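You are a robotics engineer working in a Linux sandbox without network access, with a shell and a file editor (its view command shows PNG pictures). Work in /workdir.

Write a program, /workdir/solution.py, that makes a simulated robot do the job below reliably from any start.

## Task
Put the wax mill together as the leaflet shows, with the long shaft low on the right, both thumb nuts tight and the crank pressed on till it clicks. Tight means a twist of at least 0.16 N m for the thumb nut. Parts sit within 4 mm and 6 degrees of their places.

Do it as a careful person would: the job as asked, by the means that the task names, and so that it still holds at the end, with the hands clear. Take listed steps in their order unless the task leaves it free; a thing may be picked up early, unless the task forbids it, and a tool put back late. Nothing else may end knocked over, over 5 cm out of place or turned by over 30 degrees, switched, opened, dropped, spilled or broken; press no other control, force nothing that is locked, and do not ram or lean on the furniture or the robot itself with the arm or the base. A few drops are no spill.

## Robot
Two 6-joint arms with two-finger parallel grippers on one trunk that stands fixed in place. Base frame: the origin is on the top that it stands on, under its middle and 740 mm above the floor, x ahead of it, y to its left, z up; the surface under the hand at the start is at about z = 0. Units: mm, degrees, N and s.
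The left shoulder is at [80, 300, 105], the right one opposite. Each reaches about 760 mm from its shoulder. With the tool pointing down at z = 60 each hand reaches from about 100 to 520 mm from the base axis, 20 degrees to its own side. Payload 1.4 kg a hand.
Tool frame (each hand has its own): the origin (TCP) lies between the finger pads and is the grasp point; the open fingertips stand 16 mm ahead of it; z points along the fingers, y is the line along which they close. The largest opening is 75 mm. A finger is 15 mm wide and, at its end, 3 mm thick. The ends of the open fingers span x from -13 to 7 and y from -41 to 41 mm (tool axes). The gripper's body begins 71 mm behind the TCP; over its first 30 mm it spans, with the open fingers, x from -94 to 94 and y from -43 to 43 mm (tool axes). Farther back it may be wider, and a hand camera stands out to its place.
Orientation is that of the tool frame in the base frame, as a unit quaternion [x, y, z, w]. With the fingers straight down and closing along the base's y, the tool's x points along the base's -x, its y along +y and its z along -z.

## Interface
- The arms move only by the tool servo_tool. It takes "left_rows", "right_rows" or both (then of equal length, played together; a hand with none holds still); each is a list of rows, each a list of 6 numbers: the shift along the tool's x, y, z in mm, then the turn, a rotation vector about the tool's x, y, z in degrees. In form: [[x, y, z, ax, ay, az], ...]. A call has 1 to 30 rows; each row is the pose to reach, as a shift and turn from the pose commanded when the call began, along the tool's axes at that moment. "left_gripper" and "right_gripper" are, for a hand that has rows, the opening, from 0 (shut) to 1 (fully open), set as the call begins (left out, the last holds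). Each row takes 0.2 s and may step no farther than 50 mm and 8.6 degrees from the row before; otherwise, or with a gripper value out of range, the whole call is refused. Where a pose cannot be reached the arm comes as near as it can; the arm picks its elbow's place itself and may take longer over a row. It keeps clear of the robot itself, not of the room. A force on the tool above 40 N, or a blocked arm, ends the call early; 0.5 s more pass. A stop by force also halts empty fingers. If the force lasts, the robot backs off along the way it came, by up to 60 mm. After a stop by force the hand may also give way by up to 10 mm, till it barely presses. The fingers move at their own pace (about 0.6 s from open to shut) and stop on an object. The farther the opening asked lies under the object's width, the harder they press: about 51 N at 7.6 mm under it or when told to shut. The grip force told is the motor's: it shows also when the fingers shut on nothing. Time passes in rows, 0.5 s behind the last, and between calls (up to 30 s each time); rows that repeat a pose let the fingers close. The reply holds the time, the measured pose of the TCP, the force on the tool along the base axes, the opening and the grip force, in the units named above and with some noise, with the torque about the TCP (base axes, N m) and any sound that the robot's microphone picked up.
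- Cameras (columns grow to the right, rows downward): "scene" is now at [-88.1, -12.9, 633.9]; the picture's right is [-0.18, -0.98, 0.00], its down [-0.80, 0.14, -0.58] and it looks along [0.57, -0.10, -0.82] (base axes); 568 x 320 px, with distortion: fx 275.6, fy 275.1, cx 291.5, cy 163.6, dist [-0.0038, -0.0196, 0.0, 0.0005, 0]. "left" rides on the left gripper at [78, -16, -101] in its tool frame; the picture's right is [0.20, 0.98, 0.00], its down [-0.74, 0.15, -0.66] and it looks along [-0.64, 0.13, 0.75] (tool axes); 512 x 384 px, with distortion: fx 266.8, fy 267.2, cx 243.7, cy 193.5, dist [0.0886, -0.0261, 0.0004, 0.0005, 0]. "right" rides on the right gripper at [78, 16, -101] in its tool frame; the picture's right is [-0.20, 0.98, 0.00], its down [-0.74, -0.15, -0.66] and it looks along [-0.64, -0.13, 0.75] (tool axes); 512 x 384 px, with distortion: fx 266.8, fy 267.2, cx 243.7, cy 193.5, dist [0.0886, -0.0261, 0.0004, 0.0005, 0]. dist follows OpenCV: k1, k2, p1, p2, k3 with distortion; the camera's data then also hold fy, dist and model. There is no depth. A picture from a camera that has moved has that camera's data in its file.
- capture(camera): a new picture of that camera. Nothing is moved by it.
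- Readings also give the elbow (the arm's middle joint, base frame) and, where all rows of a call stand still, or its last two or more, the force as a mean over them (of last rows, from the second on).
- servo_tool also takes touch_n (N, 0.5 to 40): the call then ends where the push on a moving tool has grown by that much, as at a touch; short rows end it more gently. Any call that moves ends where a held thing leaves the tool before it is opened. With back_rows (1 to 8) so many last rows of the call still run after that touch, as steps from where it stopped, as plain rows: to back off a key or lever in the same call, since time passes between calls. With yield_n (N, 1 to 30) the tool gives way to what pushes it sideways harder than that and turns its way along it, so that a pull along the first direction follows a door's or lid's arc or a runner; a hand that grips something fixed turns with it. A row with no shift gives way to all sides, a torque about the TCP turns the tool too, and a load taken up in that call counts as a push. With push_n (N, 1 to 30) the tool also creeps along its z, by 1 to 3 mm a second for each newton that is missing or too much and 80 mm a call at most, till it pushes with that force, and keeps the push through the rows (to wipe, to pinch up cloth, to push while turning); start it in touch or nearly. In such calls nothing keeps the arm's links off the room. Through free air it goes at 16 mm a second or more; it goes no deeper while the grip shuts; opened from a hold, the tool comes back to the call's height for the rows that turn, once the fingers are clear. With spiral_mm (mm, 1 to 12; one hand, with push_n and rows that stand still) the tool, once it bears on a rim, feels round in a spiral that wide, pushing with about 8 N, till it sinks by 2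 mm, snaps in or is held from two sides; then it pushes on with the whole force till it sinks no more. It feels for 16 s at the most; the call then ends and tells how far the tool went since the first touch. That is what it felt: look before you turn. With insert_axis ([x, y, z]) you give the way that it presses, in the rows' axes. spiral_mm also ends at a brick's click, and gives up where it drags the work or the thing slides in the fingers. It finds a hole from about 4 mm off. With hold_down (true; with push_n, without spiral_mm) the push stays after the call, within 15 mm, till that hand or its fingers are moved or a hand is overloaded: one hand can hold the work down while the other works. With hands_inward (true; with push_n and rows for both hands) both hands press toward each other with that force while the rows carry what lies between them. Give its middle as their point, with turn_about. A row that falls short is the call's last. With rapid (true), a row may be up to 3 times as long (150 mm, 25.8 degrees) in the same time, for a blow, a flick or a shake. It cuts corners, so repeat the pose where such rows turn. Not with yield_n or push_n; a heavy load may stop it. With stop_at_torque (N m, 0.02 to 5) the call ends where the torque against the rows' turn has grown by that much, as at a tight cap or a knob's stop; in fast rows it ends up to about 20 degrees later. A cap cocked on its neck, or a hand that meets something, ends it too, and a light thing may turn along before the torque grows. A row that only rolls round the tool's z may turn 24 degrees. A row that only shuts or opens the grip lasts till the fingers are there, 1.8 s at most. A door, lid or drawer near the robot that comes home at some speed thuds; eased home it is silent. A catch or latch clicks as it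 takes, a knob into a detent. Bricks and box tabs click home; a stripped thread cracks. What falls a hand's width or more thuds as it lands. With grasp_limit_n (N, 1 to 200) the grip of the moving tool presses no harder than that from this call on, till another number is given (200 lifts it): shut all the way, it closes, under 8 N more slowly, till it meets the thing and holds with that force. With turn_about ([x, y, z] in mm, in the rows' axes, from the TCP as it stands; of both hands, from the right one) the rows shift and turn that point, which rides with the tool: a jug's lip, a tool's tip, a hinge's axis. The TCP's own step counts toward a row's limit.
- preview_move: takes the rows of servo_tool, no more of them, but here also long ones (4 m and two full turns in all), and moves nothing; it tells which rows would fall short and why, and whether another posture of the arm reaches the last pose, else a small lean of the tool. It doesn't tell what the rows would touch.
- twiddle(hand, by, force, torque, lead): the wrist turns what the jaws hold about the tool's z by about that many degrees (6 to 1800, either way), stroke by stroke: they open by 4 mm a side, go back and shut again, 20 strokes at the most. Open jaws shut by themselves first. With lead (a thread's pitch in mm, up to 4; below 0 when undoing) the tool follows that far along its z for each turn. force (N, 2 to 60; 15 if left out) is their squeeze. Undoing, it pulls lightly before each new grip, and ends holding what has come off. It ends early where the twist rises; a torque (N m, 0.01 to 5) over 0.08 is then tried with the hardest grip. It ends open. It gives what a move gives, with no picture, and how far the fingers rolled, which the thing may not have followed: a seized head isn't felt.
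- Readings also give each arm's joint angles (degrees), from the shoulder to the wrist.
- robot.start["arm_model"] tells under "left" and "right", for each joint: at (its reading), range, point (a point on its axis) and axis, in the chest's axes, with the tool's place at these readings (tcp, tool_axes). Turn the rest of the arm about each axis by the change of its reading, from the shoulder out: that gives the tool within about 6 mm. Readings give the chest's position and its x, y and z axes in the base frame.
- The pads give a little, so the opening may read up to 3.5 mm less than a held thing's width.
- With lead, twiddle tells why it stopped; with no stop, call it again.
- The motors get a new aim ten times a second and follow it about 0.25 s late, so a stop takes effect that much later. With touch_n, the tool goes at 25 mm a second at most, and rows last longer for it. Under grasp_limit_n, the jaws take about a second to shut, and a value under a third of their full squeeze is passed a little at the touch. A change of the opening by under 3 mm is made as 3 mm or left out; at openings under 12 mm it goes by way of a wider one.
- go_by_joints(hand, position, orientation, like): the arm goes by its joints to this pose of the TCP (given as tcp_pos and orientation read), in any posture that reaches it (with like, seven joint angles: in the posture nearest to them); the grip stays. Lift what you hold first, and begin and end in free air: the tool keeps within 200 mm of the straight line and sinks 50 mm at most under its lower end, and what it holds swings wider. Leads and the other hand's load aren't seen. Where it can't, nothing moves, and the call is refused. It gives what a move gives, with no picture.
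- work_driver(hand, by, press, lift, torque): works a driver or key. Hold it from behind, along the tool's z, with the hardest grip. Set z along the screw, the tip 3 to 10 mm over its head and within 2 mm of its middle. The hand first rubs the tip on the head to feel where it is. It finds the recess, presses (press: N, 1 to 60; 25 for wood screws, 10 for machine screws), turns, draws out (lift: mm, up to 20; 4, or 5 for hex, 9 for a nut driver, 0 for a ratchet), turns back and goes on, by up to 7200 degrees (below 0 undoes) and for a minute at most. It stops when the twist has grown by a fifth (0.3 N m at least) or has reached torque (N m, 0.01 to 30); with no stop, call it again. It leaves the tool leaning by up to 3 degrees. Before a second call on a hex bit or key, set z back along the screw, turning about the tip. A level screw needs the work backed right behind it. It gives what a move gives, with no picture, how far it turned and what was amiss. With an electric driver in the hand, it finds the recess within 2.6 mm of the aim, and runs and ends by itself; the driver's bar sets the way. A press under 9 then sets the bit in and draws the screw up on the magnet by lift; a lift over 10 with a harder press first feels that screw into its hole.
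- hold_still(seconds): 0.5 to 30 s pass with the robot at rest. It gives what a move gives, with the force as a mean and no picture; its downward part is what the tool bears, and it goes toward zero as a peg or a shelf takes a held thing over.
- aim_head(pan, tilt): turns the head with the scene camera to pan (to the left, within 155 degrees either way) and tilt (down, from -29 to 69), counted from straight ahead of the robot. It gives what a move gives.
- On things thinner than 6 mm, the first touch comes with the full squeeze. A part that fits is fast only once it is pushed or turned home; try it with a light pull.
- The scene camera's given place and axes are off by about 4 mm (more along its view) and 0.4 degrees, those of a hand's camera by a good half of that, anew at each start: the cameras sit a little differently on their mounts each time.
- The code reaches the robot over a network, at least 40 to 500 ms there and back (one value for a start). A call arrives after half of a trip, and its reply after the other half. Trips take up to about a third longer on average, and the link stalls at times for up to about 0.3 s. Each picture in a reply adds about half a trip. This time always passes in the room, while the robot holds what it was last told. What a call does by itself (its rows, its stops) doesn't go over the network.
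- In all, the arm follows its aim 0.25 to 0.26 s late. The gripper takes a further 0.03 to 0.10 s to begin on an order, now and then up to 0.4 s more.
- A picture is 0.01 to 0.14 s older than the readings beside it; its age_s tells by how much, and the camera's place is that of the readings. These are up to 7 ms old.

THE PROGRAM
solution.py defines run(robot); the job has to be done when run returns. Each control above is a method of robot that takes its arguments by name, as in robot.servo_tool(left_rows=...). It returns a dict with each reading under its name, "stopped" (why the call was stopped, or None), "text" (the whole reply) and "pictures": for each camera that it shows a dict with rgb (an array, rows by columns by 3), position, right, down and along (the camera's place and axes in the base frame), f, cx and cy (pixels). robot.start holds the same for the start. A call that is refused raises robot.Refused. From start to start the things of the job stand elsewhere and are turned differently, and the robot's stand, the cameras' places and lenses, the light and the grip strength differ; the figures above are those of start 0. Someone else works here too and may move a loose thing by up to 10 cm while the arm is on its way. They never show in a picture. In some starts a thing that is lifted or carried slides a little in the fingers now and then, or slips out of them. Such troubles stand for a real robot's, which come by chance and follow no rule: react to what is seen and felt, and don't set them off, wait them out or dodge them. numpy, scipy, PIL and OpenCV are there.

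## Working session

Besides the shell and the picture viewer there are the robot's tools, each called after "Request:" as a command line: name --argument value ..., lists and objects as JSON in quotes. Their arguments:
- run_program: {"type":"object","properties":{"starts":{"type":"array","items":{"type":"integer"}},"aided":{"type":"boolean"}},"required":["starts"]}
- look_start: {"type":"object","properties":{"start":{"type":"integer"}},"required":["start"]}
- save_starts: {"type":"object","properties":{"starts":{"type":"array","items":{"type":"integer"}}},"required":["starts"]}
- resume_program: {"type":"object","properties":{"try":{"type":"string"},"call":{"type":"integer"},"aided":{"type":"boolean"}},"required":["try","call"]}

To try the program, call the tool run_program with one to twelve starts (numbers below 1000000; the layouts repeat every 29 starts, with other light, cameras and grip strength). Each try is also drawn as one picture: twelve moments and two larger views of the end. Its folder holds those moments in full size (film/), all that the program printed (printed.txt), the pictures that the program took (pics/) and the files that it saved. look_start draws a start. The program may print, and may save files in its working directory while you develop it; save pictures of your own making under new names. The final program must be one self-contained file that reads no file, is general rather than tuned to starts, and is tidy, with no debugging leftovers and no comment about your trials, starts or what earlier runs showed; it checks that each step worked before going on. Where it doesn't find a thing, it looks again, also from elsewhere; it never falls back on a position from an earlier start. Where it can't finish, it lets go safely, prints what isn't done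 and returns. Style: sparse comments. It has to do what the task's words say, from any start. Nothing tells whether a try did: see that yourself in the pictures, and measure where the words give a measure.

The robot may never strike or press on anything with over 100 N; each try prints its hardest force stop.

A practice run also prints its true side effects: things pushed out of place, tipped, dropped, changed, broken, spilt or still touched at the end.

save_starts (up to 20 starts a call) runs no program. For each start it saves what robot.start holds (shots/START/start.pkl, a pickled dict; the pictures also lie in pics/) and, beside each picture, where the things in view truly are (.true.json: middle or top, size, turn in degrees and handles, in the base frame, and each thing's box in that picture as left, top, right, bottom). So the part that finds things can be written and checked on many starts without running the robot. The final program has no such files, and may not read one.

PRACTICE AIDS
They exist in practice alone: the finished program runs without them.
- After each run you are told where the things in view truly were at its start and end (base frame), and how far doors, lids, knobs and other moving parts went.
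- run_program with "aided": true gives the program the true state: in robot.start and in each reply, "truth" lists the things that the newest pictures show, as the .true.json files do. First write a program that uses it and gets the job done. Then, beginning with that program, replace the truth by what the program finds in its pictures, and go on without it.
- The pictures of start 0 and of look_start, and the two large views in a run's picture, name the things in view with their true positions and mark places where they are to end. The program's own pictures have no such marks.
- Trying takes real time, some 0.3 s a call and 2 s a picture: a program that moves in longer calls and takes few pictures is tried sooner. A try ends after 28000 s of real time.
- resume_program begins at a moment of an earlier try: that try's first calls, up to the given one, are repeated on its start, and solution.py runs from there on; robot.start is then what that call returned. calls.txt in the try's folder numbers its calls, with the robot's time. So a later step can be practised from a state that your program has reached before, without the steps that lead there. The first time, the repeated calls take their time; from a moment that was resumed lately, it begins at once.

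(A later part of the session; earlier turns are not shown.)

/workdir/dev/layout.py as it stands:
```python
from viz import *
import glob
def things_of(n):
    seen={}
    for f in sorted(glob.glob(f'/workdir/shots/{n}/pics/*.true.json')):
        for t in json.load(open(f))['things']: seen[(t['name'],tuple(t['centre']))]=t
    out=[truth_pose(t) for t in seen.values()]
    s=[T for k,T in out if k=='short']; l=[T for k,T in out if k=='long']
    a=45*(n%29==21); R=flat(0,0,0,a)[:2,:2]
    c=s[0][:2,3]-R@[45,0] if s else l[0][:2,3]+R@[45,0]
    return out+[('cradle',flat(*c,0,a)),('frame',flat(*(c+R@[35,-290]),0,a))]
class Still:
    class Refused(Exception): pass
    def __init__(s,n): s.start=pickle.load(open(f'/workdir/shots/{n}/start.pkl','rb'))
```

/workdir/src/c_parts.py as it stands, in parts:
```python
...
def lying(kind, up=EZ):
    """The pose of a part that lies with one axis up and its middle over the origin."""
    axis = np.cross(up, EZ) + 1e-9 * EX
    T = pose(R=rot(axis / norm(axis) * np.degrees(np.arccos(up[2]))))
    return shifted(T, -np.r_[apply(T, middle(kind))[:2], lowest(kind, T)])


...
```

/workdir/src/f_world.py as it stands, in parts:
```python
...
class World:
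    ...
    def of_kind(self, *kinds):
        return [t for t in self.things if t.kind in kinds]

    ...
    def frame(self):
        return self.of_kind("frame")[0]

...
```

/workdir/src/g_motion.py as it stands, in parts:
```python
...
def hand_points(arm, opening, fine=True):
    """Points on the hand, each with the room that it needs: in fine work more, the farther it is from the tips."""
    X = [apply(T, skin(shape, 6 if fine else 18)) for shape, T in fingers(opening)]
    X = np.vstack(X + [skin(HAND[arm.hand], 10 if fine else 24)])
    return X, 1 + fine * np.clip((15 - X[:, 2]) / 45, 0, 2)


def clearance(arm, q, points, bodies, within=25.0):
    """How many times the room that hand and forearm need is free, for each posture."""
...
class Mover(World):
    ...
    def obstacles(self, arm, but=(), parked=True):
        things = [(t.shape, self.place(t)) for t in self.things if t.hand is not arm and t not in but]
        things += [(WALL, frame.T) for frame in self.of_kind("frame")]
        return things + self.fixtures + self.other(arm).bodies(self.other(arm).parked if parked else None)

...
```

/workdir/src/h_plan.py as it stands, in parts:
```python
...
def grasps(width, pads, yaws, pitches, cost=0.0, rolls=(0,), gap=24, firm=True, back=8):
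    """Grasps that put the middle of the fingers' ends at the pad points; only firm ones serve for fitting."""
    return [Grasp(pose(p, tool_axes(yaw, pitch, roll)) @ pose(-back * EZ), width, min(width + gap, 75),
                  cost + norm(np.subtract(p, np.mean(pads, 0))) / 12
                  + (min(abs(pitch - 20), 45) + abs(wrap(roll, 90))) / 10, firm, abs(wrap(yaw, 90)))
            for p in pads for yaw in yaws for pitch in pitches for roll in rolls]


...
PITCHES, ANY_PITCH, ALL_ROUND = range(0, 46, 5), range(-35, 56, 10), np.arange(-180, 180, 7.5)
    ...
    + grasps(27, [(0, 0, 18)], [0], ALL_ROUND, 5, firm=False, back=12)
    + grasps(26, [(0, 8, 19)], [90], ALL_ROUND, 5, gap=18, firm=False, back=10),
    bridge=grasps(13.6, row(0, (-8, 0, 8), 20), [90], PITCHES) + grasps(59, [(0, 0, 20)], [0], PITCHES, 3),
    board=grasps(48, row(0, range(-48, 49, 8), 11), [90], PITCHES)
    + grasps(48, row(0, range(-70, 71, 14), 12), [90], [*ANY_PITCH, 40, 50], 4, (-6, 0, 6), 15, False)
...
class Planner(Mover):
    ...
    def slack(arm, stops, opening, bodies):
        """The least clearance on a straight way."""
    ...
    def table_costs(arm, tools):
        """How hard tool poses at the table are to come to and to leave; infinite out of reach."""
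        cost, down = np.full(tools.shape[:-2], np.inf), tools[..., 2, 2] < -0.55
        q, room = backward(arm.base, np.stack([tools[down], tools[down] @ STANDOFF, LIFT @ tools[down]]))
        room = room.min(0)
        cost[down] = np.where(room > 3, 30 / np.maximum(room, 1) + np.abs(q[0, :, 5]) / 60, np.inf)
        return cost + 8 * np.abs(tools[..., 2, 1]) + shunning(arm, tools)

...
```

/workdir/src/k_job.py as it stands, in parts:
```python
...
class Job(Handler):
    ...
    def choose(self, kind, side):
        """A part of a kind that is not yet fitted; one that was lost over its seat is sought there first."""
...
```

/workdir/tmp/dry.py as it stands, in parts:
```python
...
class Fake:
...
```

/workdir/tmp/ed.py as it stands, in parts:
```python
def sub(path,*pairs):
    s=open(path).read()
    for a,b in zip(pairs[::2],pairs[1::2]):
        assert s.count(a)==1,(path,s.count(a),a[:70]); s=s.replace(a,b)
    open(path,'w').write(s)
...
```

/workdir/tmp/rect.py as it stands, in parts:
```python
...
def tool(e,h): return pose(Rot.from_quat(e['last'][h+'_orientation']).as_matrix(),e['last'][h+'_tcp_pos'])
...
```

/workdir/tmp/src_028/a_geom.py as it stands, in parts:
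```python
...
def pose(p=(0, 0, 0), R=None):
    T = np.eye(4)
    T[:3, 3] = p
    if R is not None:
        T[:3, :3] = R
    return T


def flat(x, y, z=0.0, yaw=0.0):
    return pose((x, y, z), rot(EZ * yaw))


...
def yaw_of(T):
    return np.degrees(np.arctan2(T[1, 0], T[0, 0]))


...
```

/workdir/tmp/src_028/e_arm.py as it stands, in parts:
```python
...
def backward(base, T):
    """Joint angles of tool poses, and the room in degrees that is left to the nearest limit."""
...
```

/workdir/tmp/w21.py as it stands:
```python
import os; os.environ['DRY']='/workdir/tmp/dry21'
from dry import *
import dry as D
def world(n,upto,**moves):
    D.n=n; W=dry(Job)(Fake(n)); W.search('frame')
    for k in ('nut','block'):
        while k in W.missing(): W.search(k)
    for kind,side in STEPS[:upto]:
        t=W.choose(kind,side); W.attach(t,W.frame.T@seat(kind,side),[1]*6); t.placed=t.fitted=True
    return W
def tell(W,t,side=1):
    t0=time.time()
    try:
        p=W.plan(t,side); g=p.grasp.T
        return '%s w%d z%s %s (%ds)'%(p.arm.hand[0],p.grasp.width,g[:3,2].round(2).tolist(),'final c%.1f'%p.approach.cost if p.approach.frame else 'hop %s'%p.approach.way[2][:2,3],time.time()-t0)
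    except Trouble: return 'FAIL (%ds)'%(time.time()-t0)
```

```bash
cd /workdir && cat src/i_find.py
```

```text
from h_plan import *


# ---------------------------------------------------------------- finding things

# For each kind: its colours, the first of them telling most, and the turns on the table worth trying.
LOOKS = dict(frame=(("green",), range(-75, 76, 15)), rack=(("wood", "steel"), range(-75, 76, 15)),
             trough=(("copper",), range(0, 180, 15)), bridge=(("red",), range(0, 180, 15)),
             board=(("brown",), range(0, 180, 12)), block=(("brass",), range(0, 180, 15)),
             crank=(("iron", "wood"), range(0, 360, 15)), nut=(("iron",), [0]),
             long=(("steel",), range(0, 360, 15)), short=(("steel",), range(0, 180, 15)))
# Iron is told from shadow by its darkness alone, so several levels of that are tried.
IRON_LEVELS = (-0.2, 0.2, 0.6, 1.1)
# The leaflet's print: across, up and how dark it is there.
PRINT = np.array([(y, z, 1.0) for y in (148, 50, -50, -148) for z in (108, 183)]
                 + [(160, 33, 1), (30, 42, 2), (-85, 40, 2), (-130, 40, 2), (170, 250, 1), (100, 250, 1)]
                 + [(y, z, 0) for y in (196, 99, 0, -99, -196) for z in (110, 190)]
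                 + [(y, z, 0) for y in (160, 80, -20) for z in (75, 155)]
                 + [(y, 40, 0) for y in (198, 90, -35)] + [(y, 250, 0) for y in (20, -60, -140)])


SIGHTS = np.array([pose(R=tool_axes(yaw, pitch)) for yaw in range(-180, 180, 15) for pitch in range(5, 81, 15)])


def cut(image, x, y, w, h):
    return cv2.warpAffine(image, np.float32([[1, 0, -x], [0, 1, -y]]), (w, h), flags=cv2.INTER_NEAREST)


class Finder(Planner):
    def __init__(self, robot):
        super().__init__(robot)
        self.trial, self.attempt = Thing("nut", np.eye(4)), None
        cells = box(range(-200, 760, 20), range(-900, 901, 20), [10])
        reach = np.min([norm(cells[:, :2] - arm.base, axis=1) for arm in self.arms], 0)
        self.cells = cells[(reach > 70) & (reach < 680) & (norm(cells, axis=1) > 80)]
        self.unseen, self.hints, self.refuted = np.ones(len(self.cells), bool), [], []

    def clear(self, view, but=None):
        """The pixels that show nothing known."""
        return cv2.dilate(view.mask(self.in_view(view, but)), np.ones((5, 5))) == 0

    def sightings(self, view, kind, tumbled, but):
        """For each patch of a kind's colour, poses on the table whose silhouettes cover it, with how well they do."""
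        colours, found = LOOKS[kind][0], []
        X = self.table_points(view, np.stack(np.meshgrid(*(np.arange(2, n, 4) for n in view.size)), -1).reshape(-1, 2))
        table = np.uint8(self.inland(X) > -15).reshape(view.size[1] // 4, -1)
        clear = self.clear(view, but) & (cv2.resize(table, view.size, interpolation=cv2.INTER_NEAREST) > 0)
        for lighter in IRON_LEVELS if colours[0] == "iron" else [0]:
            likes = [np.float32(likeness(view.tint + np.float32(EZ * lighter * (colour == "iron")), colour) * clear)
                     for colour in colours]
            patches = cv2.morphologyEx(np.uint8(likes[0] > 0.5), cv2.MORPH_OPEN, np.ones((2, 2)))
            joined = cv2.dilate(patches, np.ones((11, 11) if kind == "rack" else (3, 3)))
            _, labels, stats, _ = cv2.connectedComponentsWithStats(joined)
            found += [self.covers(view, kind, tumbled, (labels == k) & (patches > 0), likes, clear)
                      for k in np.argsort(-stats[1:, 4])[:14] + 1]
        found = sorted(filter(None, found), key=lambda tried: -tried[0][0])
        at = [apply(tried[0][1], middle(kind)) for tried in found]
        return [tried for k, tried in enumerate(found) if all(norm(at[k] - better) > 20 for better in at[:k])]

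    def covers(self, view, kind, tumbled, patch, likes, clear):
        """Slides a kind's silhouette, at each of its turns, onto a patch."""
        shape, (colours, yaws), C = SHAPES[kind], LOOKS[kind], inv(view.eye.camera(view.pose))
        level, tried = min((shape.high - shape.low)[2] / 2, 50), []
        X = self.table_points(view, cv2.findNonZero(np.uint8(patch))[::3], level)
        at = np.average(X, 0, np.minimum(apply(C, X)[:, 2], 1000) ** 3)
        area = np.count_nonzero(view.mask([(shape, C @ flat(*at[:2]) @ lying(kind))], colours[:1]))
        if not 0.15 * area < patch.sum() < 3 * area:
            return []
        turns = [(EZ, yaw) for yaw in yaws]
        if tumbled:
            turns += [(up, yaw) for up in SIDES.get(kind, ())[1:] for yaw in range(0, 360, 20)]
        worth = [2 * like - clear for like in likes]
        for up, yaw in turns:
            T = flat(*at[:2], 0, yaw) @ lying(kind, up)
            for slide in (0.5, 0.1):
                M = view.mask([(shape, C @ T)], colours)
                x, y, w, h = cv2.boundingRect(M)
                if not w:
                    break
                r = int(slide * max(w, h)) + 2
                score = sum(cv2.matchTemplate(cut(image, x - r, y - r, w + 2 * r, h + 2 * r),
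                                              np.float32(M[y:y + h, x:x + w] == j + 1), cv2.TM_CCORR)
                            for j, image in enumerate(worth))
                uv = view.project(apply(C, [*apply(T, middle(kind))[:2], level]))
                ends = self.table_points(view, [uv, uv + cv2.minMaxLoc(score)[3] - r], level)
                T = shifted(T, ends[1] - ends[0])
            M = view.mask([(shape, C @ T)], colours)
            hit = np.array([like[M == j + 1].sum() for j, like in enumerate(likes)])
            whole = np.array([(0.3 + 0.7 * clear[M == j + 1]).sum() for j in range(len(likes))]) + 1
            cover = min(hit.sum() / (whole.sum() + (patch & (M == 0)).sum()), 1.6 * (hit / whole).min())
            tried.append((cover * (0.4 + 0.6 * view.inside(view.project(apply(C @ T, skin(shape, 12)))).mean()), T))
        return sorted(tried, key=lambda t: -t[0])

    def spot(self, view, kind, tumbled, but=None):
        """Where a picture shows things of a kind that are not yet known: cover, share of edges met, pose."""
        found, others, by_head = [], self.in_view(view, but), view.eye is self.head
        for tried in self.sightings(view, kind, tumbled, but)[:4]:
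            fits, count = [], 8 if kind == "block" and not by_head else 3
            for up in SIDES.get(kind, [EZ]):
                for cover, T in [t for t in tried if t[1][2, :3] @ up > 0.9][:count]:
                    if cover > max(0.3, 0.8 * tried[0][0]):
                        self.trial.kind, self.trial.shape, self.trial.T = kind, SHAPES[kind], T
                        self.assume(self.trial, planar(T, 3, 6))
                        m = self.match(view, self.trial, others)
                        unlikely = (T[2, 2] < 0.9) * (0.1 if by_head else 0.02)
                        fits.append((m["share"] - unlikely, m["length"], on_table(kind, T @ twist(m["d"]))))
            if fits:
                share, _, T = max(fits, key=lambda fit: (fit[0] - 0.3) * fit[1])
                found.append((tried[0][0], share, T))
        return sorted(found, key=lambda f: -f[0] * f[1])

    def spot_leaflet(self, view):
        places = np.array([flat(x, y, 0, yaw) for x in range(150, 400, 8) for y in range(-500, 500, 10)
                           for yaw in range(-20, 21, 5)])
        places = inv(view.pose) @ self.frame.T @ places
        X = np.c_[PRINT[:, 1] * 138 / 265 - 96, PRINT[:, :2]]
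        uv = view.project(X @ places[:, :3, :3].swapaxes(1, 2) + places[:, None, :3, 3])
        shown = view.inside(uv) & (view.sample(np.float32(self.clear(view)), uv) > 0.9)
        dark = -view.sample(cv2.GaussianBlur(view.tint[..., 2], (0, 0), 1.5), uv)
        a, b = (shown * (v - (v * shown).sum(1, keepdims=True) / (shown.sum(1, keepdims=True) + 1e-9))
                for v in (dark, PRINT[:, 2]))
        score = (a * b).sum(1) / (norm(a, axis=1) * norm(b, axis=1) + 1) * np.sqrt(shown.mean(1))
        if score.max() > 0.62:
            T = view.pose @ places[score.argmax()]
            self.lay(Thing("leaflet", T), T, 0, 0)

    def sunk(self, shape, T, things, depth):
        """The share of a shape's surface that lies so deep in any of some things."""
        X = apply(T, skin(shape, 12))
        return np.any([X[:, 2] < -5] + [t.shape.distance(apply(inv(self.place(t)), X)) < -depth for t in things], 0).mean()

    def add(self, kind, T, view):
        """Takes a thing as found, unless something else is there or a closer look has ruled it out."""
        thing, at = Thing(kind, T), apply(T, middle(kind))
        thing.tumbled = kind in self.fallen
        taken = [apply(self.place(t), middle(kind)) for t in self.of_kind(kind)]
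        taken += [p for k, p in self.refuted if k == kind and view.eye is self.head]
        others = [t for t in self.things if not thing.tumbled or LOOKS[kind][0][0] in t.shape.material]
        if any(norm(p - at) < 26 for p in taken) or self.sunk(thing.shape, T, others, 0) > 0.3:
            return
        self.lay(thing, T, 6, 8)
        self.track([view], thing, [np.zeros((6, 6))])
        if kind == "rack":
            thing.kind, thing.shape = "cradle", SHAPES["cradle"]
            for roller, seat in IN_CRADLE.items():
                self.lay(Thing(roller, seat), thing.T @ seat, 5, 2)

    def take_in(self, view, kind):
        """Adds the missing things of a kind that a picture shows, and notes what else may be one."""
        if kind in self.missing() and (kind not in IN_CRADLE or self.of_kind("cradle")):
            sought = "rack" if kind == "cradle" else kind
            for cover, share, T in self.spot(view, sought, kind in self.fallen):
                sight = view.pose[:3, 3] - T[:3, 3]
                if cover * share < 0.33 or sight[2] < 0.35 * norm(sight):
                    self.hints.append((cover * share, sought, T))
                elif kind in self.missing():
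                    self.add(sought, T, view)

    def scan(self, view):
        self.take_in(view, "frame")
        if self.of_kind("frame"):
            if view.eye is self.head and not self.of_kind("leaflet"):
                self.spot_leaflet(view)
            for kind in self.missing():
                self.take_in(view, kind)
        X = apply(inv(view.eye.camera(view.pose)), self.cells)
        uv, open_table = view.project(X), cv2.erode(np.float32(self.clear(view)), np.ones((7, 7)))
        self.unseen &= ~((X[:, 2] > 0) & view.inside(uv, 15) & (view.sample(open_table, uv[None])[0] > 0.9))

    def scan_by_head(self, pan, tilt):
        self.call("aim_head", pan=pan, tilt=tilt)
        self.scan(self.look(self.head))

    def vantage(self, arms, X, dislike, distances=(200, 260, 320), but=(), busy=()):
        """The arm and pose from which a hand's camera best sees some points, or None.

        dislike rates the directions of view; busy are postures of the other arm, the first of which hides the view."""
        along, tools, costs = SIGHTS[:, :3, 2], [], []
        other = self.other(arms[0])
        hiding = [(t.shape, t.T) for t in self.things if t not in but and not t.hand] + self.fixtures
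        hiding += other.bodies(busy[0]) if len(busy) else []
        seen = np.mean([View.cast([(shape, pose(-x) @ T) for shape, T in hiding], -along)[0] > 300 for x in X], 0)
        outlook = np.where(seen > 0.2, dislike(along) + 10 * (1 - seen), np.inf)[:, None, None]
        cameras = (pose(np.mean(X, 0)) @ SIGHTS[:, None, None] @ spins(2, np.arange(0, 360, 20))[:, None]
                   @ np.array([pose((0, -0.12 * d, -d)) for d in distances]))
        for arm in arms:
            T = cameras @ inv(arm.mount)
            q, room = backward(arm.base, T)
            cost = norm((q - arm.joints()) * JOINT_WORTH, axis=-1) / 300 + 20 / np.maximum(room, 1)
            cost += outlook + np.array(distances) / 100 + shunning(arm, T)
            at = T[..., :3, 3]
            inside = (self.inland(at) > 50) & (at[..., 2] > 95)
            tools.append(T.reshape(-1, 4, 4))
            costs.append(np.where((room > 6) & inside, cost, np.inf).ravel())
        for a, k in cheapest(np.array(costs), 500):
            arm, T = arms[a], tools[a][k]
            q, eye = backward(arm.base, T)[0][None], (T @ arm.mount)[:3, 3]
            points, own = hand_points(arm, 75, False), [(shape, pose(-eye) @ B) for shape, B in arm.bodies(q[0])[3:]]
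            if (all(clearance(arm, q, points, other.bodies(posture), 45)[0] > 35 for posture in busy)
                    and clearance(arm, q, points, self.obstacles(arm, parked=not len(busy)), 30)[0] > 22
                    and View.cast(own, (np.mean(X, 0) - eye)[None])[0][0] > 1):
                return arm, T

    def look_from(self, place):
        """Takes a camera to a place that vantage gave."""
        if not place:
            raise Trouble("no place to look from")
        self.attempt = place
        self.go(*place, 75)
        self.attempt = None
        return self.look(place[0])

    def track(self, views, thing, doubts, least=0.3, rivals=()):
        """Follows a thing that may have moved by any of the doubts, or to a rival pose with a doubt of its own.

        Tells for each view whether the thing is there, or None if it is hidden."""
        start, states, fits, costs = self.state(), [], [], []
        solids = [t for t in self.things if t is not thing and not thing.hand]
        if thing.kind in IN_CRADLE and not thing.placed:
            # The lines of a roller's pattern may be taken for the rim of its end.
            rivals = [*rivals, *((thing.T @ pose(y * EY), spread([1.5, 2, 1.5, 1.5, 1.5, 1.5])) for y in (-8, 8))]
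        for k, (T, doubt) in enumerate([(None, doubt) for doubt in doubts] + list(rivals)):
            self.restore(start)
            if T is None:
                self.loosen(thing, doubt)
            else:
                thing.T = T
                self.assume(thing, doubt)
            for view in views:
                m = self.match(view, thing)
                shown = m["length"] > (25 if view.eye is self.head else 60)
                whole = view.f[0] * norm(thing.shape.high - thing.shape.low) / norm(self.seen_from(view, thing)[:3, 3])
                fits.append((m["share"], m["length"] * shown, m["length"] > 0.8 * whole))
                if shown and m["share"] > 0.3:
                    self.accept(m)
            states.append(self.state())
            costs.append(0.05 * min(k, 2) + 3 * self.sunk(thing.shape, self.place(thing), solids, 3))
        share, length, plain = np.reshape(fits, (len(states), len(views), 3)).transpose(2, 0, 1)
        best = np.argmax(((share - 0.2) * length / (length.max(0) + 100)).sum(1) - costs)
        verdicts = [bool(s > least) if n and (s > least or enough) else None
                    for s, n, enough in zip(share[best], length[best], plain[best])]
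        self.restore(states[best] if any(verdicts) else start)
        return verdicts

    def search(self, kind):
        """Looks for a missing thing with the head, then with the hands where the head saw too little."""
        self.unseen, self.hints = self.inland(self.cells) > 25, []
        for arm in self.arms:
            self.park(arm)
        for pan, tilt in ((-12, 50), (-55, 62), (40, 60), (-95, 69)):
            if kind in self.missing():
                self.scan_by_head(pan, tilt)
        near = self.last_seen.get(kind, np.mean([t.T[:3, 3] for t in self.things] or self.cells, 0))
        for _ in range(8):
            if kind not in self.missing():
                return
            self.hints = [h for h in self.hints if h[0] > 0.12 and h[1] == kind]
            if self.hints:
                best = max(self.hints, key=lambda h: h[0])
                target = best[2][:3, 3]
            else:
                X = self.cells[self.unseen]
                X = X[np.min([t.shape.distance(apply(inv(t.T), X)) for t in self.things], 0) > 12]
                if not len(X):
                    break
                crowd = np.exp(-norm(X[:, None] - X, axis=2) / 60).sum(1)
                target = X[np.argmax(np.sqrt(crowd) / (norm(X - near, axis=1) + 100))]
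            with contextlib.suppress(Trouble):
                self.scan(self.look_from(self.vantage(self.arms, [target + 10 * EZ], lambda along: 3 * along[:, 2])))
            self.unseen &= norm(self.cells - target, axis=1) > 45
            self.hints = [h for h in self.hints if norm(h[2][:3, 3] - target) > 40]
        if kind in self.missing():
            self.refuted = [r for r in self.refuted if r[0] != kind]
```

```bash
cd /workdir && cat > tmp/t.py <<'E'
from w21 import *
W=world(21,5); t=W.choose('bridge',1); print(t.T[:3,3],yaw_of(t.T))
for th in W.things: print(th.kind,th.T[:3,3].round(0),round(yaw_of(th.T)))
arm=W.arms[1]
for g in GRASPS['bridge'][:1]+grasps(59,[(0,0,20)],[0],(45,50,55))+grasps(13.6,[(0,0,20)],[90],(20,),0,(-45,45)):
  for S in SYMMETRIES['bridge']:
    T=t.T@S; tool=T@g.T
    c=W.table_costs(arm,tool[None])[0]
    if np.isfinite(c):
        out=[]
        for nm,b in [(x.kind,[(x.shape,x.T)]) for x in W.things]+[('wall',[(WALL,W.frame.T)]),('none',[])]:
            out.append((nm,round(W.slack(arm,[tool],g.opening,b),1)))
        print(g.width,g.T[:3,2].round(2),c,[o for o in out if o[1]<2.5])
        print(W.slack(arm,[tool@STANDOFF,tool@pose(-14*EZ)],g.opening,W.obstacles(arm,[t])),W.slack(arm,[tool,LIFT@tool],g.width,W.obstacles(arm,[t])))
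E
./py tmp/t.py
```

```text
[ 705. -346.    0.] -11.0
trough [352. -72.  12.] 45
long [352. -72.  90.] 45
short [352. -72. 134.] 45
block [302. -22. 142.] 45
block [ 402. -122.  142.] 45
bridge [ 705. -346.    0.] -11
board [ 449. -215.    0.] -26
nut [ 301. -398.    0.] -127
nut [ 522. -396.    0.] 59
crank [ 524. -268.   13.] 41
leaflet [733. -36.   0.] 42
cradle [122. 108.   0.] 45
frame [352. -72.   0.] 45
59 [ 0.8  0.  -0.6] 1.6465972280414938 [('bridge', np.float64(2.3)), ('crank', np.float64(-0.4))]
0.11141630866593448 -0.3539777675232744
59 [ 0.8  0.  -0.6] 1.0600960427238364 [('trough', np.float64(-0.3)), ('long', np.float64(-0.3)), ('short', np.float64(-0.3)), ('block', np.float64(-0.3)), ('block', np.float64(-0.3)), ('bridge', np.float64(-0.3)), ('board', np.float64(-0.3)), ('nut', np.float64(-0.3)), ('nut', np.float64(-0.3)), ('crank', np.float64(-0.3)), ('leaflet', np.float64(-0.3)), ('cradle', np.float64(-0.3)), ('frame', np.float64(-0.3)), ('wall', np.float64(-0.3)), ('none', np.float64(-0.3))]
-2.692463412670957 -0.28307318004929627
13.6 [ 0.7  0.3 -0.7] 8.020977818904331 [('trough', np.float64(0.4)), ('long', np.float64(0.4)), ('short', np.float64(0.4)), ('block', np.float64(0.4)), ('block', np.float64(0.4)), ('bridge', np.float64(-3.4)), ('board', np.float64(0.4)), ('nut', np.float64(0.4)), ('nut', np.float64(0.4)), ('crank', np.float64(0.4)), ('leaflet', np.float64(0.4)), ('cradle', np.float64(0.4)), ('frame', np.float64(0.4)), ('wall', np.float64(0.4)), ('none', np.float64(0.4))]
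3.3333333333333335 3.3333333333333335
13.6 [-0.7  0.3 -0.7] 9.024893645299258 [('trough', np.float64(0.4)), ('long', np.float64(0.4)), ('short', np.float64(0.4)), ('block', np.float64(0.4)), ('block', np.float64(0.4)), ('bridge', np.float64(-3.4)), ('board', np.float64(0.4)), ('nut', np.float64(0.4)), ('nut', np.float64(0.4)), ('crank', np.float64(0.4)), ('leaflet', np.float64(0.4)), ('cradle', np.float64(0.4)), ('frame', np.float64(0.4)), ('wall', np.float64(0.4)), ('none', np.float64(0.4))]
3.3333333333333335 3.3333333333333335
```

```bash
cd /workdir && cat > tmp/t.py <<'E'
from w21 import *
W=world(21,5); t=W.choose('bridge',1)
arm=W.arms[1]
for back,pad in ((8,(0,0,20)),(12,(-3,0,22))):
 for yaw in (0,):
  for p in range(40,56,2):
    g=grasps(59,[pad],[yaw],(p,),back=back)[0]
    T=t.T; tool=T@g.T
    q,room=backward(arm.base,np.array([tool,tool@STANDOFF,LIFT@tool]))
    sl=[clearance(arm,q[k:k+1],hand_points(arm,75),W.obstacles(arm,[t]),12)[0] for k in range(3)]
    print(back,p,room.round(0),np.round(sl,1),q[0].round(0))
print(Fake(21).start['arm_model']['right'].get('range'))
E
./py tmp/t.py
```

```text
8 40 [-20.   8. -20.] [3.3 3.3 3.3] [-3. 75. 14. 51.  5.  6.]
8 42 [ -4.  16. -20.] [3.3 3.3 3.3] [-3. 67. 30. 41.  5.  6.]
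8 44 [ 6. 23. -4.] [2.9 3.3 3.3] [-3. 63. 40. 33.  6.  6.]
8 46 [13. 29.  6.] [1.3 3.3 3.3] [-3. 60. 47. 27.  6.  6.]
8 48 [19. 34. 13.] [1.  3.3 3.3] [-3. 57. 53. 22.  6.  6.]
8 50 [24. 38. 19.] [-0.4  3.3  3.3] [-3. 55. 58. 17.  6.  5.]
8 52 [28. 43. 24.] [-0.3  3.3  3.3] [-3. 54. 62. 12.  7.  5.]
8 54 [32. 46. 29.] [-0.2  3.3  3. ] [-3. 52. 66.  8.  7.  5.]
12 40 [-13.  11. -20.] [3.3 3.3 3.3] [-3. 71. 20. 49.  5.  6.]
12 42 [  2.  19. -14.] [3.3 3.3 3.3] [-3. 64. 36. 39.  5.  6.]
12 44 [10. 25.  2.] [3.3 3.3 3.3] [-3. 60. 44. 32.  6.  6.]
12 46 [17. 31. 10.] [2.5 3.3 3.3] [-3. 57. 50. 26.  6.  6.]
12 48 [22. 36. 17.] [0.5 3.3 3.3] [-3. 55. 56. 21.  6.  6.]
12 50 [27. 40. 22.] [-0.4  3.3  3.3] [-3. 53. 61. 16.  6.  5.]
12 52 [31. 44. 27.] [-1.5  3.3  3.3] [-3. 52. 65. 12.  7.  5.]
12 54 [35. 48. 31.] [-1.6  3.3  3.3] [-2. 50. 69.  7.  7.  5.]
[[-148.0, 173.0], [-88.0, 118.0], [0.0, 0.0], [2.0, 175.0], [-88.0, 88.0], [2.0, 178.0], [-118.0, 118.0]]
```

```bash
cd /workdir && cat tmp/ed.py && cat > tmp/e.py <<'E'
from ed import *
sub('h_plan',"""+ grasps(59, [(0, 0, 20)], [0], PITCHES, 3),""","""+ grasps(59, [(0, 0, 20)], [0], PITCHES, 3)
    + grasps(59, [(-2, 0, 20.5)], [0], [*ANY_PITCH, 42, 47, 50], 6, firm=False, back=11),""")
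E
./py tmp/e.py; cat > tmp/t.py <<'E'
from w21 import *
W=world(21,5); t=W.choose('bridge',1); print(tell(W,t))
W=world(993,3)
for th in W.things: print(th.kind,th.T[:3,3].round(0),round(yaw_of(th.T)))
E
./py tmp/t.py; grep -n "block" runs/028_start993/printed.txt | head -20; ls runs/028_start993; ls shots | tr '\n' ' '
```

```text
def sub(path,*pairs):
    s=open(path).read()
    for a,b in zip(pairs[::2],pairs[1::2]):
        assert s.count(a)==1,(path,s.count(a),a[:70]); s=s.replace(a,b)
    open(path,'w').write(s)
def span(path,a,b,new):
    s=open(path).read(); assert s.count(a)==1,(path,a); i=s.index(a); j=len(s) if b is None else s.index(b,i+1)
    open(path,'w').write(s[:i]+new+s[j:])
FAIL (1s)
made up nut
trough [348.  50.  12.] 0
long [348.  50.  90.] 0
short [348.  50. 134.] 0
block [459.  -8.   0.] -17
block [ 384. -283.    0.] 1
bridge [ 490. -188.    0.] -174
board [554. 130.   0.] -111
nut [ 299. -267.    0.] 104
crank [ 218. -139.   13.] 23
leaflet [ 658. -254.    0.] 1
cradle [313. 340.   0.] 0
frame [348.  50.   0.] 0
nut [ 465. -520.    0.] 0
1:Trying again: the fingers did not close on the block.
2:Trying again: no grasp was found for the block.
3:Trying again: no grasp was found for the block.
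4:Trying again: no grasp was found for the block.
5:Trying again: no grasp was found for the block.
6:Trying again: no grasp was found for the block.
7:Trying again: no grasp was found for the block.
8:Trying again: no grasp was found for the block.
9:Trying again: no grasp was found for the block.
10:Trying again: no grasp was found for the block.
11:Not done: block, block, bridge, nut, nut, board, crank
calls.txt
film
film.png
pics
printed.txt
solution.py
0 1 10 108 11 12 13 14 15 16 17 18 19 2 21 22 23 24 27 29 3 30 31 32 33 34 35 36 37 38 39 4 40 41 42 43 44 45 46 47 48 5 50 6 7 79 8 9 993 Traceback (most recent call last):
  File "/workdir/tmp/e.py", line 2, in <module>
    sub('h_plan',"""+ grasps(59, [(0, 0, 20)], [0], PITCHES, 3),""","""+ grasps(59, [(0, 0, 20)], [0], PITCHES, 3)
    ~~~^^^^^^^^^^^^^^^^^^^^^^^^^^^^^^^^^^^^^^^^^^^^^^^^^^^^^^^^^^^^^^^^^^^^^^^^^^^^^^^^^^^^^^^^^^^^^^^^^^^^^^^^^^^
        + grasps(59, [(-2, 0, 20.5)], [0], [*ANY_PITCH, 42, 47, 50], 6, firm=False, back=11),""")
        ^^^^^^^^^^^^^^^^^^^^^^^^^^^^^^^^^^^^^^^^^^^^^^^^^^^^^^^^^^^^^^^^^^^^^^^^^^^^^^^^^^^^^^^^^
  File "/workdir/tmp/ed.py", line 2, in sub
    s=open(path).read()
      ~~~~^^^^^^
FileNotFoundError: [Errno 2] No such file or directory: 'h_plan'
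```

```bash
cd /workdir && sed -i "s#sub('h_plan'#sub('src/h_plan.py'#" tmp/e.py && ./py tmp/e.py; cat > tmp/t.py <<'E'
from w21 import *
W=world(21,5); t=W.choose('bridge',1); print(tell(W,t))
W=world(993,3)
t=W.of_kind('block')[0]
for up in (EX,EY,-EZ):
  for yaw in (0,45,90,135,180,225,270,315):
    W.lay(t,flat(505,-17,0,yaw)@lying('block',up),1,1); t.tumbled=True
    print(up,yaw,tell(W,t),flush=True)
E
./py tmp/t.py; ls runs/028_start993/pics | tail -5; tail -5 runs/028_start993/calls.txt | cut -c1-200
```

```text
r w59 z[0.71, 0.0, -0.71] hop [410. 175.] (1s)
made up nut
[1. 0. 0.] 0 FAIL (2s)
[1. 0. 0.] 45 r w27 z[-0.71, 0.0, -0.71] hop [ 166.5 -177.7] (1s)
[1. 0. 0.] 90 r w27 z[0.87, 0.0, -0.5] final c0.0 (0s)
[1. 0. 0.] 135 FAIL (2s)
[1. 0. 0.] 180 FAIL (2s)
[1. 0. 0.] 225 r w27 z[0.79, 0.0, 0.61] hop [157.6  92.1] (1s)
[1. 0. 0.] 270 l w27 z[0.82, 0.12, -0.56] hop [477.  244.9] (0s)
[1. 0. 0.] 315 FAIL (2s)
[0. 1. 0.] 0 r w26 z[-0.0, -0.79, -0.61] hop [231.9  35. ] (0s)
[0. 1. 0.] 45 FAIL (2s)
[0. 1. 0.] 90 FAIL (2s)
[0. 1. 0.] 135 FAIL (1s)
[0. 1. 0.] 180 l w26 z[-0.0, -0.71, -0.71] hop [445.  213.1] (0s)
[0. 1. 0.] 225 FAIL (2s)
[0. 1. 0.] 270 FAIL (2s)
[0. 1. 0.] 315 r w26 z[-0.0, -0.61, -0.79] hop [235.  35.] (0s)
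[-0. -0. -1.] 0 l w26 z[-0.0, -0.71, 0.71] hop [207.3 152.6] (0s)
[-0. -0. -1.] 45 r w27 z[-0.71, 0.0, 0.71] hop [ 235.  -300.5] (1s)
[-0. -0. -1.] 90 l w27 z[-0.71, 0.0, 0.71] hop [157.7 127.4] (1s)
[-0. -0. -1.] 135 r w26 z[-0.0, -0.71, 0.71] hop [ 200.  -259.5] (1s)
[-0. -0. -1.] 180 l w26 z[-0.0, -0.71, 0.71] hop [207.3 152.6] (1s)
[-0. -0. -1.] 225 r w27 z[-0.71, 0.0, 0.71] hop [ 235.  -300.5] (2s)
[-0. -0. -1.] 270 l w27 z[-0.71, 0.0, 0.71] hop [157.7 127.4] (1s)
[-0. -0. -1.] 315 r w26 z[-0.0, -0.71, 0.71] hop [ 200.  -259.5] (1s)
219_scene.png
221_scene.json
221_scene.png
223_right.json
223_right.png
187 401.9 s aim_head
188 402.3 s capture
189 406.4 s servo_tool
190 406.9 s capture
191 421.8 s servo_tool
```

```bash
cd /workdir && cat tmp/m2.py | head -20; sed -n 128,160p runs/028_start993/calls.txt | cut -c1-120 | tr '\n' ';'; ls runs/028_start993/pics | grep png | tr '\n' ' ' | cut -c600-
```

```text
import sys,cv2,glob,numpy as np
cols=int(sys.argv[1]); sc=float(sys.argv[2]); ims=[]
for a in sys.argv[3:]:
    run,ns=a.split(':')
    for n in ns.split(','):
        for p in sorted(glob.glob('/workdir/runs/%s/pics/%03d_*.png'%(run,int(n)))):
            im=cv2.imread(p); im=im[40:280,100:420] if len(sys.argv[2])>4 else im; im=np.uint8(255*(im/255)**(.6 if len(sys.argv[2])>4 else 1)); im=cv2.resize(im,(int(512*sc),int(384*sc)),interpolation=cv2.INTER_AREA); cv2.putText(im,p.split('/')[-1][:-4],(3,14),0,.5,(0,0,255),1); ims.append(im)
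while len(ims)%cols: ims.append(ims[0]*0)
cv2.imwrite('/workdir/tmp/a.png',np.vstack([np.hstack(ims[i:i+cols]) for i in range(0,len(ims),cols)]))
128 265.2 s capture;129 268.2 s servo_tool;130 268.6 s capture;131 269.0 s capture;132 271.9 s servo_tool;133 272.2 s capture;134 272.7 s capture;135 276.2 s servo_tool;136 276.6 s capture;137 277.1 s capture;138 280.3 s servo_tool;139 280.8 s capture;140 281.2 s capture;141 285.1 s servo_tool;142 285.5 s capture;143 286.0 s capture;144 289.6 s servo_tool;145 289.9 s capture;146 290.5 s capture;147 293.9 s servo_tool;148 295.1 s servo_tool;149 297.0 s servo_tool;150 297.3 s capture;151 297.9 s capture;152 305.0 s servo_tool;153 311.2 s servo_tool;154 311.6 s capture;155 316.0 s servo_tool;156 316.4 s capture;157 319.6 s servo_tool;158 320.0 s capture;159 321.4 s servo_tool;160 322.7 s servo_tool;t.png 105_right.png 107_left.png 108_right.png 111_left.png 112_right.png 114_left.png 115_right.png 118_left.png 119_right.png 123_left.png 124_right.png 128_left.png 130_left.png 134_left.png 136_left.png 139_left.png 144_left.png 145_right.png 148_left.png 149_right.png 151_left.png 152_right.png 154_left.png 155_right.png 157_left.png 158_right.png 161_left.png 162_right.png 164_left.png 165_right.png 167_left.png 168_right.png 170_left.png 171_right.png 174_left.png 175_right.png 179_left.png 180_right.png 184_right.png 186_right.png 188_right.png 195_right.png 199_scene.png 201_scene.png 203_scene.png 205_scene.png 207_scene.png 209_right.png 213_scene.png 215_scene.png 217_scene.png 219_scene.png 221_scene.png 223_right.png 
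```

```bash
cd /workdir && ./py tmp/m2.py 3 0.9 028_start993:184,186,188,195,209,223
```

```text
(no output)
```

View /workdir/tmp/a.png

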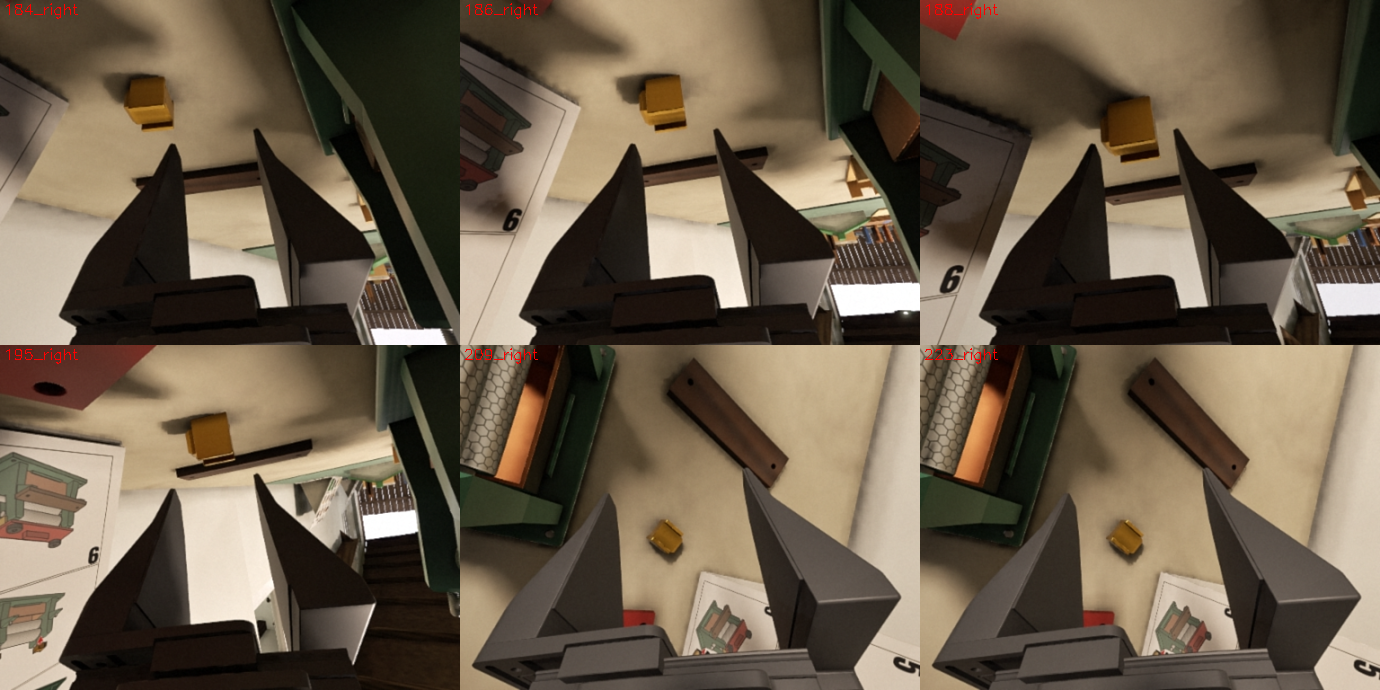

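```bash
cd /workdir && cat tmp/mc.py; cat > tmp/e.py <<'E'
from ed import *
sub('src/h_plan.py',"""    + grasps(26, [(0, 8, 19)], [90], ALL_ROUND, 5, gap=18, firm=False, back=10),""","""    + grasps(26, [(0, 8, 19)], [90], ALL_ROUND, 5, gap=18, firm=False, back=10)
    + grasps(30, [(0, 0, 15)], [0], ALL_ROUND, 6, (-90, 90), 20, False, 13),""")
E
./py tmp/e.py; cat > tmp/t.py <<'E'
from w21 import *
W=world(993,3)
t=W.of_kind('block')[0]
for up in (EX,EY):
  for yaw in range(0,360,30):
    W.lay(t,flat(505,-17,0,yaw)@lying('block',up),1,1); t.tumbled=True
    print(up,yaw,tell(W,t),flush=True)
E
./py tmp/t.py
```

```text
from harness import *
import sys
kind=sys.argv[1]; step=[k for k,_ in STEPS].index(kind); N=int(sys.argv[2]); box_=eval(sys.argv[3])
rng=np.random.default_rng(1); fails=0; out=[]
runs=sorted(glob.glob('runs/023_*'))
for i in range(N):
    r=runs[i%len(runs)]
    d,n,ex=pickle.load(open(f'{r}/ck_{step}.pkl','rb')); W=Job.__new__(Job); W.__dict__.update(d)
    t=[t for t in W.of_kind(kind) if not t.fitted]
    if not t: continue
    t=t[0]
    for a in W.arms: a.shunned=[]
    while True:
        x,y,a=rng.uniform(box_[0],box_[1]),rng.uniform(box_[2],box_[3]),rng.uniform(-180,180)
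        if kind=='crank': a=a/4.5
        T=flat(x,y,0,a)@lying(kind)
        X=apply(T,skin(t.shape,10))
        if min([o.shape.distance(apply(inv(o.T),X)).min() for o in W.things if o is not t]+[s.distance(apply(inv(P),X)).min() for s,P in W.fixtures])>18: break
    t.T=T; t0=time.time()
    try: p=W.plan(t,1); res='D' if p.approach.frame else 'h'; res+='s'*bool(getattr(p.grasp,'square',None))
    except Trouble: res='FAIL'; fails+=1
    out.append((round(x),round(y),round(a)%180,res,round(time.time()-t0)))
print(kind,'fails',fails,'of',len(out)); print(*['%d,%d,%d:%s(%d)'%o for o in sorted(out) if o[3] not in sys.argv[4:]],sep='  ')
made up nut
[1. 0. 0.] 0 l w30 z[-0.71, -0.71, -0.0] hop [ 214.8 -105. ] (4s)
[1. 0. 0.] 30 r w27 z[-0.92, 0.0, -0.38] hop [247.9  42.4] (1s)
[1. 0. 0.] 60 r w27 z[-0.71, 0.0, -0.71] hop [ 166.5 -177.7] (0s)
[1. 0. 0.] 90 r w27 z[0.87, 0.0, -0.5] final c0.0 (0s)
[1. 0. 0.] 120 r w30 z[0.79, 0.61, 0.0] hop [117.1 132.6] (1s)
[1. 0. 0.] 150 r w30 z[-0.71, -0.71, -0.0] hop [117.1 132.6] (1s)
[1. 0. 0.] 180 l w30 z[0.71, -0.71, 0.0] hop [452.4 407.1] (2s)
[1. 0. 0.] 210 r w27 z[0.92, 0.0, 0.38] hop [157.6  92.1] (1s)
[1. 0. 0.] 240 r w27 z[0.79, 0.0, 0.61] hop [157.6  92.1] (1s)
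[1. 0. 0.] 270 l w27 z[0.82, 0.12, -0.56] hop [477.  244.9] (0s)
[1. 0. 0.] 300 r w30 z[0.92, -0.38, 0.0] hop [ 214.8 -105. ] (2s)
[1. 0. 0.] 330 r w30 z[-0.79, 0.61, -0.0] hop [212.9  77.4] (3s)
[0. 1. 0.] 0 r w26 z[-0.0, -0.79, -0.61] hop [231.9  35. ] (0s)
[0. 1. 0.] 30 r w30 z[0.38, -0.92, -0.0] hop [ 367.6 -127.1] (1s)
[0. 1. 0.] 60 r w30 z[0.79, -0.61, -0.0] hop [177.9   7.4] (1s)
[0. 1. 0.] 90 l w30 z[0.71, 0.71, -0.0] hop [200.  119.8] (1s)
[0. 1. 0.] 120 FAIL (1s)
[0. 1. 0.] 150 FAIL (2s)
[0. 1. 0.] 180 l w26 z[-0.0, -0.71, -0.71] hop [445.  213.1] (0s)
[0. 1. 0.] 210 r w30 z[0.38, 0.92, -0.0] hop [492.9 -42.4] (1s)
[0. 1. 0.] 240 r w30 z[0.79, 0.61, -0.0] hop [200.  119.8] (1s)
[0. 1. 0.] 270 l w30 z[0.71, -0.71, -0.0] hop [157.6 152.9] (1s)
[0. 1. 0.] 300 r w26 z[-0.0, -0.92, -0.38] hop [ 387.9 -132.6] (1s)
[0. 1. 0.] 330 r w26 z[-0.0, -0.61, -0.79] hop [235.  35.] (0s)
```

```bash
cd /workdir && cat dev/fake.py | head -60; cat tmp/dry.py | head -70; ls runs/028_start21/pics | head -20 | tr '\n' ' '
```

```text
import sys,pickle; sys.path.insert(0,'/workdir/dev')
from kin import *
class Fake:
    class Refused(Exception): pass
    def __init__(s,n):
        s.start=pickle.load(open(f'/workdir/shots/{n}/start.pkl','rb')); s.st=dict(s.start)
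        s.arm={h:Arm(s.start,h) for h in('left','right')}
        s.T={h:pose(Rot.from_quat(s.st[h+'_orientation']).as_matrix(),s.st[h+'_tcp_pos']) for h in s.arm}
    def servo_tool(s,**k):
        s.st=dict(s.st)
        for h in s.arm:
            if h+'_rows' in k:
                r=np.array(k[h+'_rows'][-1]); s.T[h]=s.T[h]@pose(rotv(np.radians(r[3:])),r[:3])
                q,m=s.arm[h].ik(s.T[h]); s.st[h+'_joint angles']=list(np.insert(q,2,0).round(1)); s.st[h+'_tcp_pos']=s.T[h][:3,3]; s.st[h+'_orientation']=Rot.from_matrix(s.T[h][:3,:3]).as_quat()
        return s.st
    def capture(s,camera): return s.st
    def __getattr__(s,n): return lambda **k:s.st
if __name__=='__main__':
    import os; sys.path.insert(0,'/workdir'); os.chdir('/workdir/tmp'); import solution; solution.run(Fake(int(sys.argv[1])))
from layout import *
import os; os.chdir(os.environ.get('DRY','/workdir/tmp/dry'))
from harness import *
import harness
class Fake:
    class Refused(Exception): pass
    def __init__(s,n):
        s.start=pickle.load(open(f'/workdir/shots/{n}/start.pkl','rb')); s.st=dict(s.start,stopped=None,text=''); s.w=0; s.strokes=0; s.truth=None
        s.T={h:pose(s.st[h+'_tcp_pos'],Rotation.from_quat(s.st[h+'_orientation']).as_matrix()) for h in HANDS}
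    def servo_tool(s,**k):
        s.st=dict(s.st,stopped=None,text=''); s.st['time_s']+=.8
        for h in HANDS:
            if h+'_rows' in k:
                R=[np.eye(4)]+[twist(np.array(r)) for r in k[h+'_rows']]
                for a,b in zip(R,R[1:]):
                    d=untwist(inv(a)@b); assert norm(d[:3])<=50 and norm(d[3:])<=8.6
                s.T[h]=s.T[h]@R[-1]; s.st['time_s']+=.2*len(k[h+'_rows'])
                s.st[h+'_tcp_pos']=s.T[h][:3,3]; s.st[h+'_orientation']=Rotation.from_matrix(s.T[h][:3,:3]).as_quat()
            if h+'_gripper' in k: s.st[h+'_opening']=k[h+'_gripper']*75 or s.w
        if 'stop_at_torque' in k:
            s.strokes+=1
            if s.strokes%5>2:
                s.st['stopped']='torque'; s.st['text']='stopped torque'; h=[h for h in HANDS if h+'_rows' in k][0]
                s.T[h]=s.T[h]@inv(R[-1])@R[2]; s.st[h+'_tcp_pos']=s.T[h][:3,3]; s.st[h+'_orientation']=Rotation.from_matrix(s.T[h][:3,:3]).as_quat()
        return s.st
    def __getattr__(s,n): return lambda **k:s.st
def dry(base):
  class Dry(base):
    verbose=False
    def shot(s,e,p): return None
    def match(s,*a): return dict(share=0)
    def checkpoint(s,*a,**k): pass
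    def flush(s,*a): pass
    def scan(s,v): pass
    def observe(s,*a): return True
    def track(s,v,t,*a,**k):
        if t.placed and not t.hand and t.kind not in('nut','crank'): t.T=s.frame.T@seat(t.kind,s.side)
        return [True]*len(v)
    def confirm(s,*a): pass
    def caught(s,t): return True
    def close_on(s,arm,thing,turn,grasp): s.robot.robot.w=grasp.width; return super().close_on(arm,thing,turn,grasp)
    def nudge(s,t,ap,adv,*a):
        r=super().nudge(t,ap,min(adv,s.shortfall(t,ap)),*a)
        if t.kind=='crank' and s.shortfall(t,ap)<1: s.clicks+=1
        return r
    def wring(s,*a): pass
    def start_nut(s,t,ap): super().start_nut(t,ap); t.T=shifted(t.T,-3*EZ)
    def search(s,kind):
        if not s.things:
            for k,T in things_of(n): s.lay(Thing(k,T),T,1,1)
            for a in s.arms: s.park(a)
        if kind in s.missing(): T=flat(420+45*len(s.of_kind(kind)),-520 if kind=='nut' else 450); s.lay(Thing(kind,T),T,1,1); print('made up',kind)
  return Dry
if __name__=='__main__':
  for n in eval(sys.argv[1]):
    if os.path.exists('log.txt'): os.remove('log.txt')
    t0=time.time(); print('start',n); main(Fake(n),cls=dry(Dev)); print('%.0f s'%(time.time()-t0))
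000_left.json 000_left.png 000_right.json 000_right.png 000_scene.json 000_scene.png 005_scene.json 005_scene.png 008_left.json 008_left.png 011_left.json 011_left.png 014_left.json 014_left.png 018_right.json 018_right.png 021_right.json 021_right.png 023_right.json 023_right.png 
```

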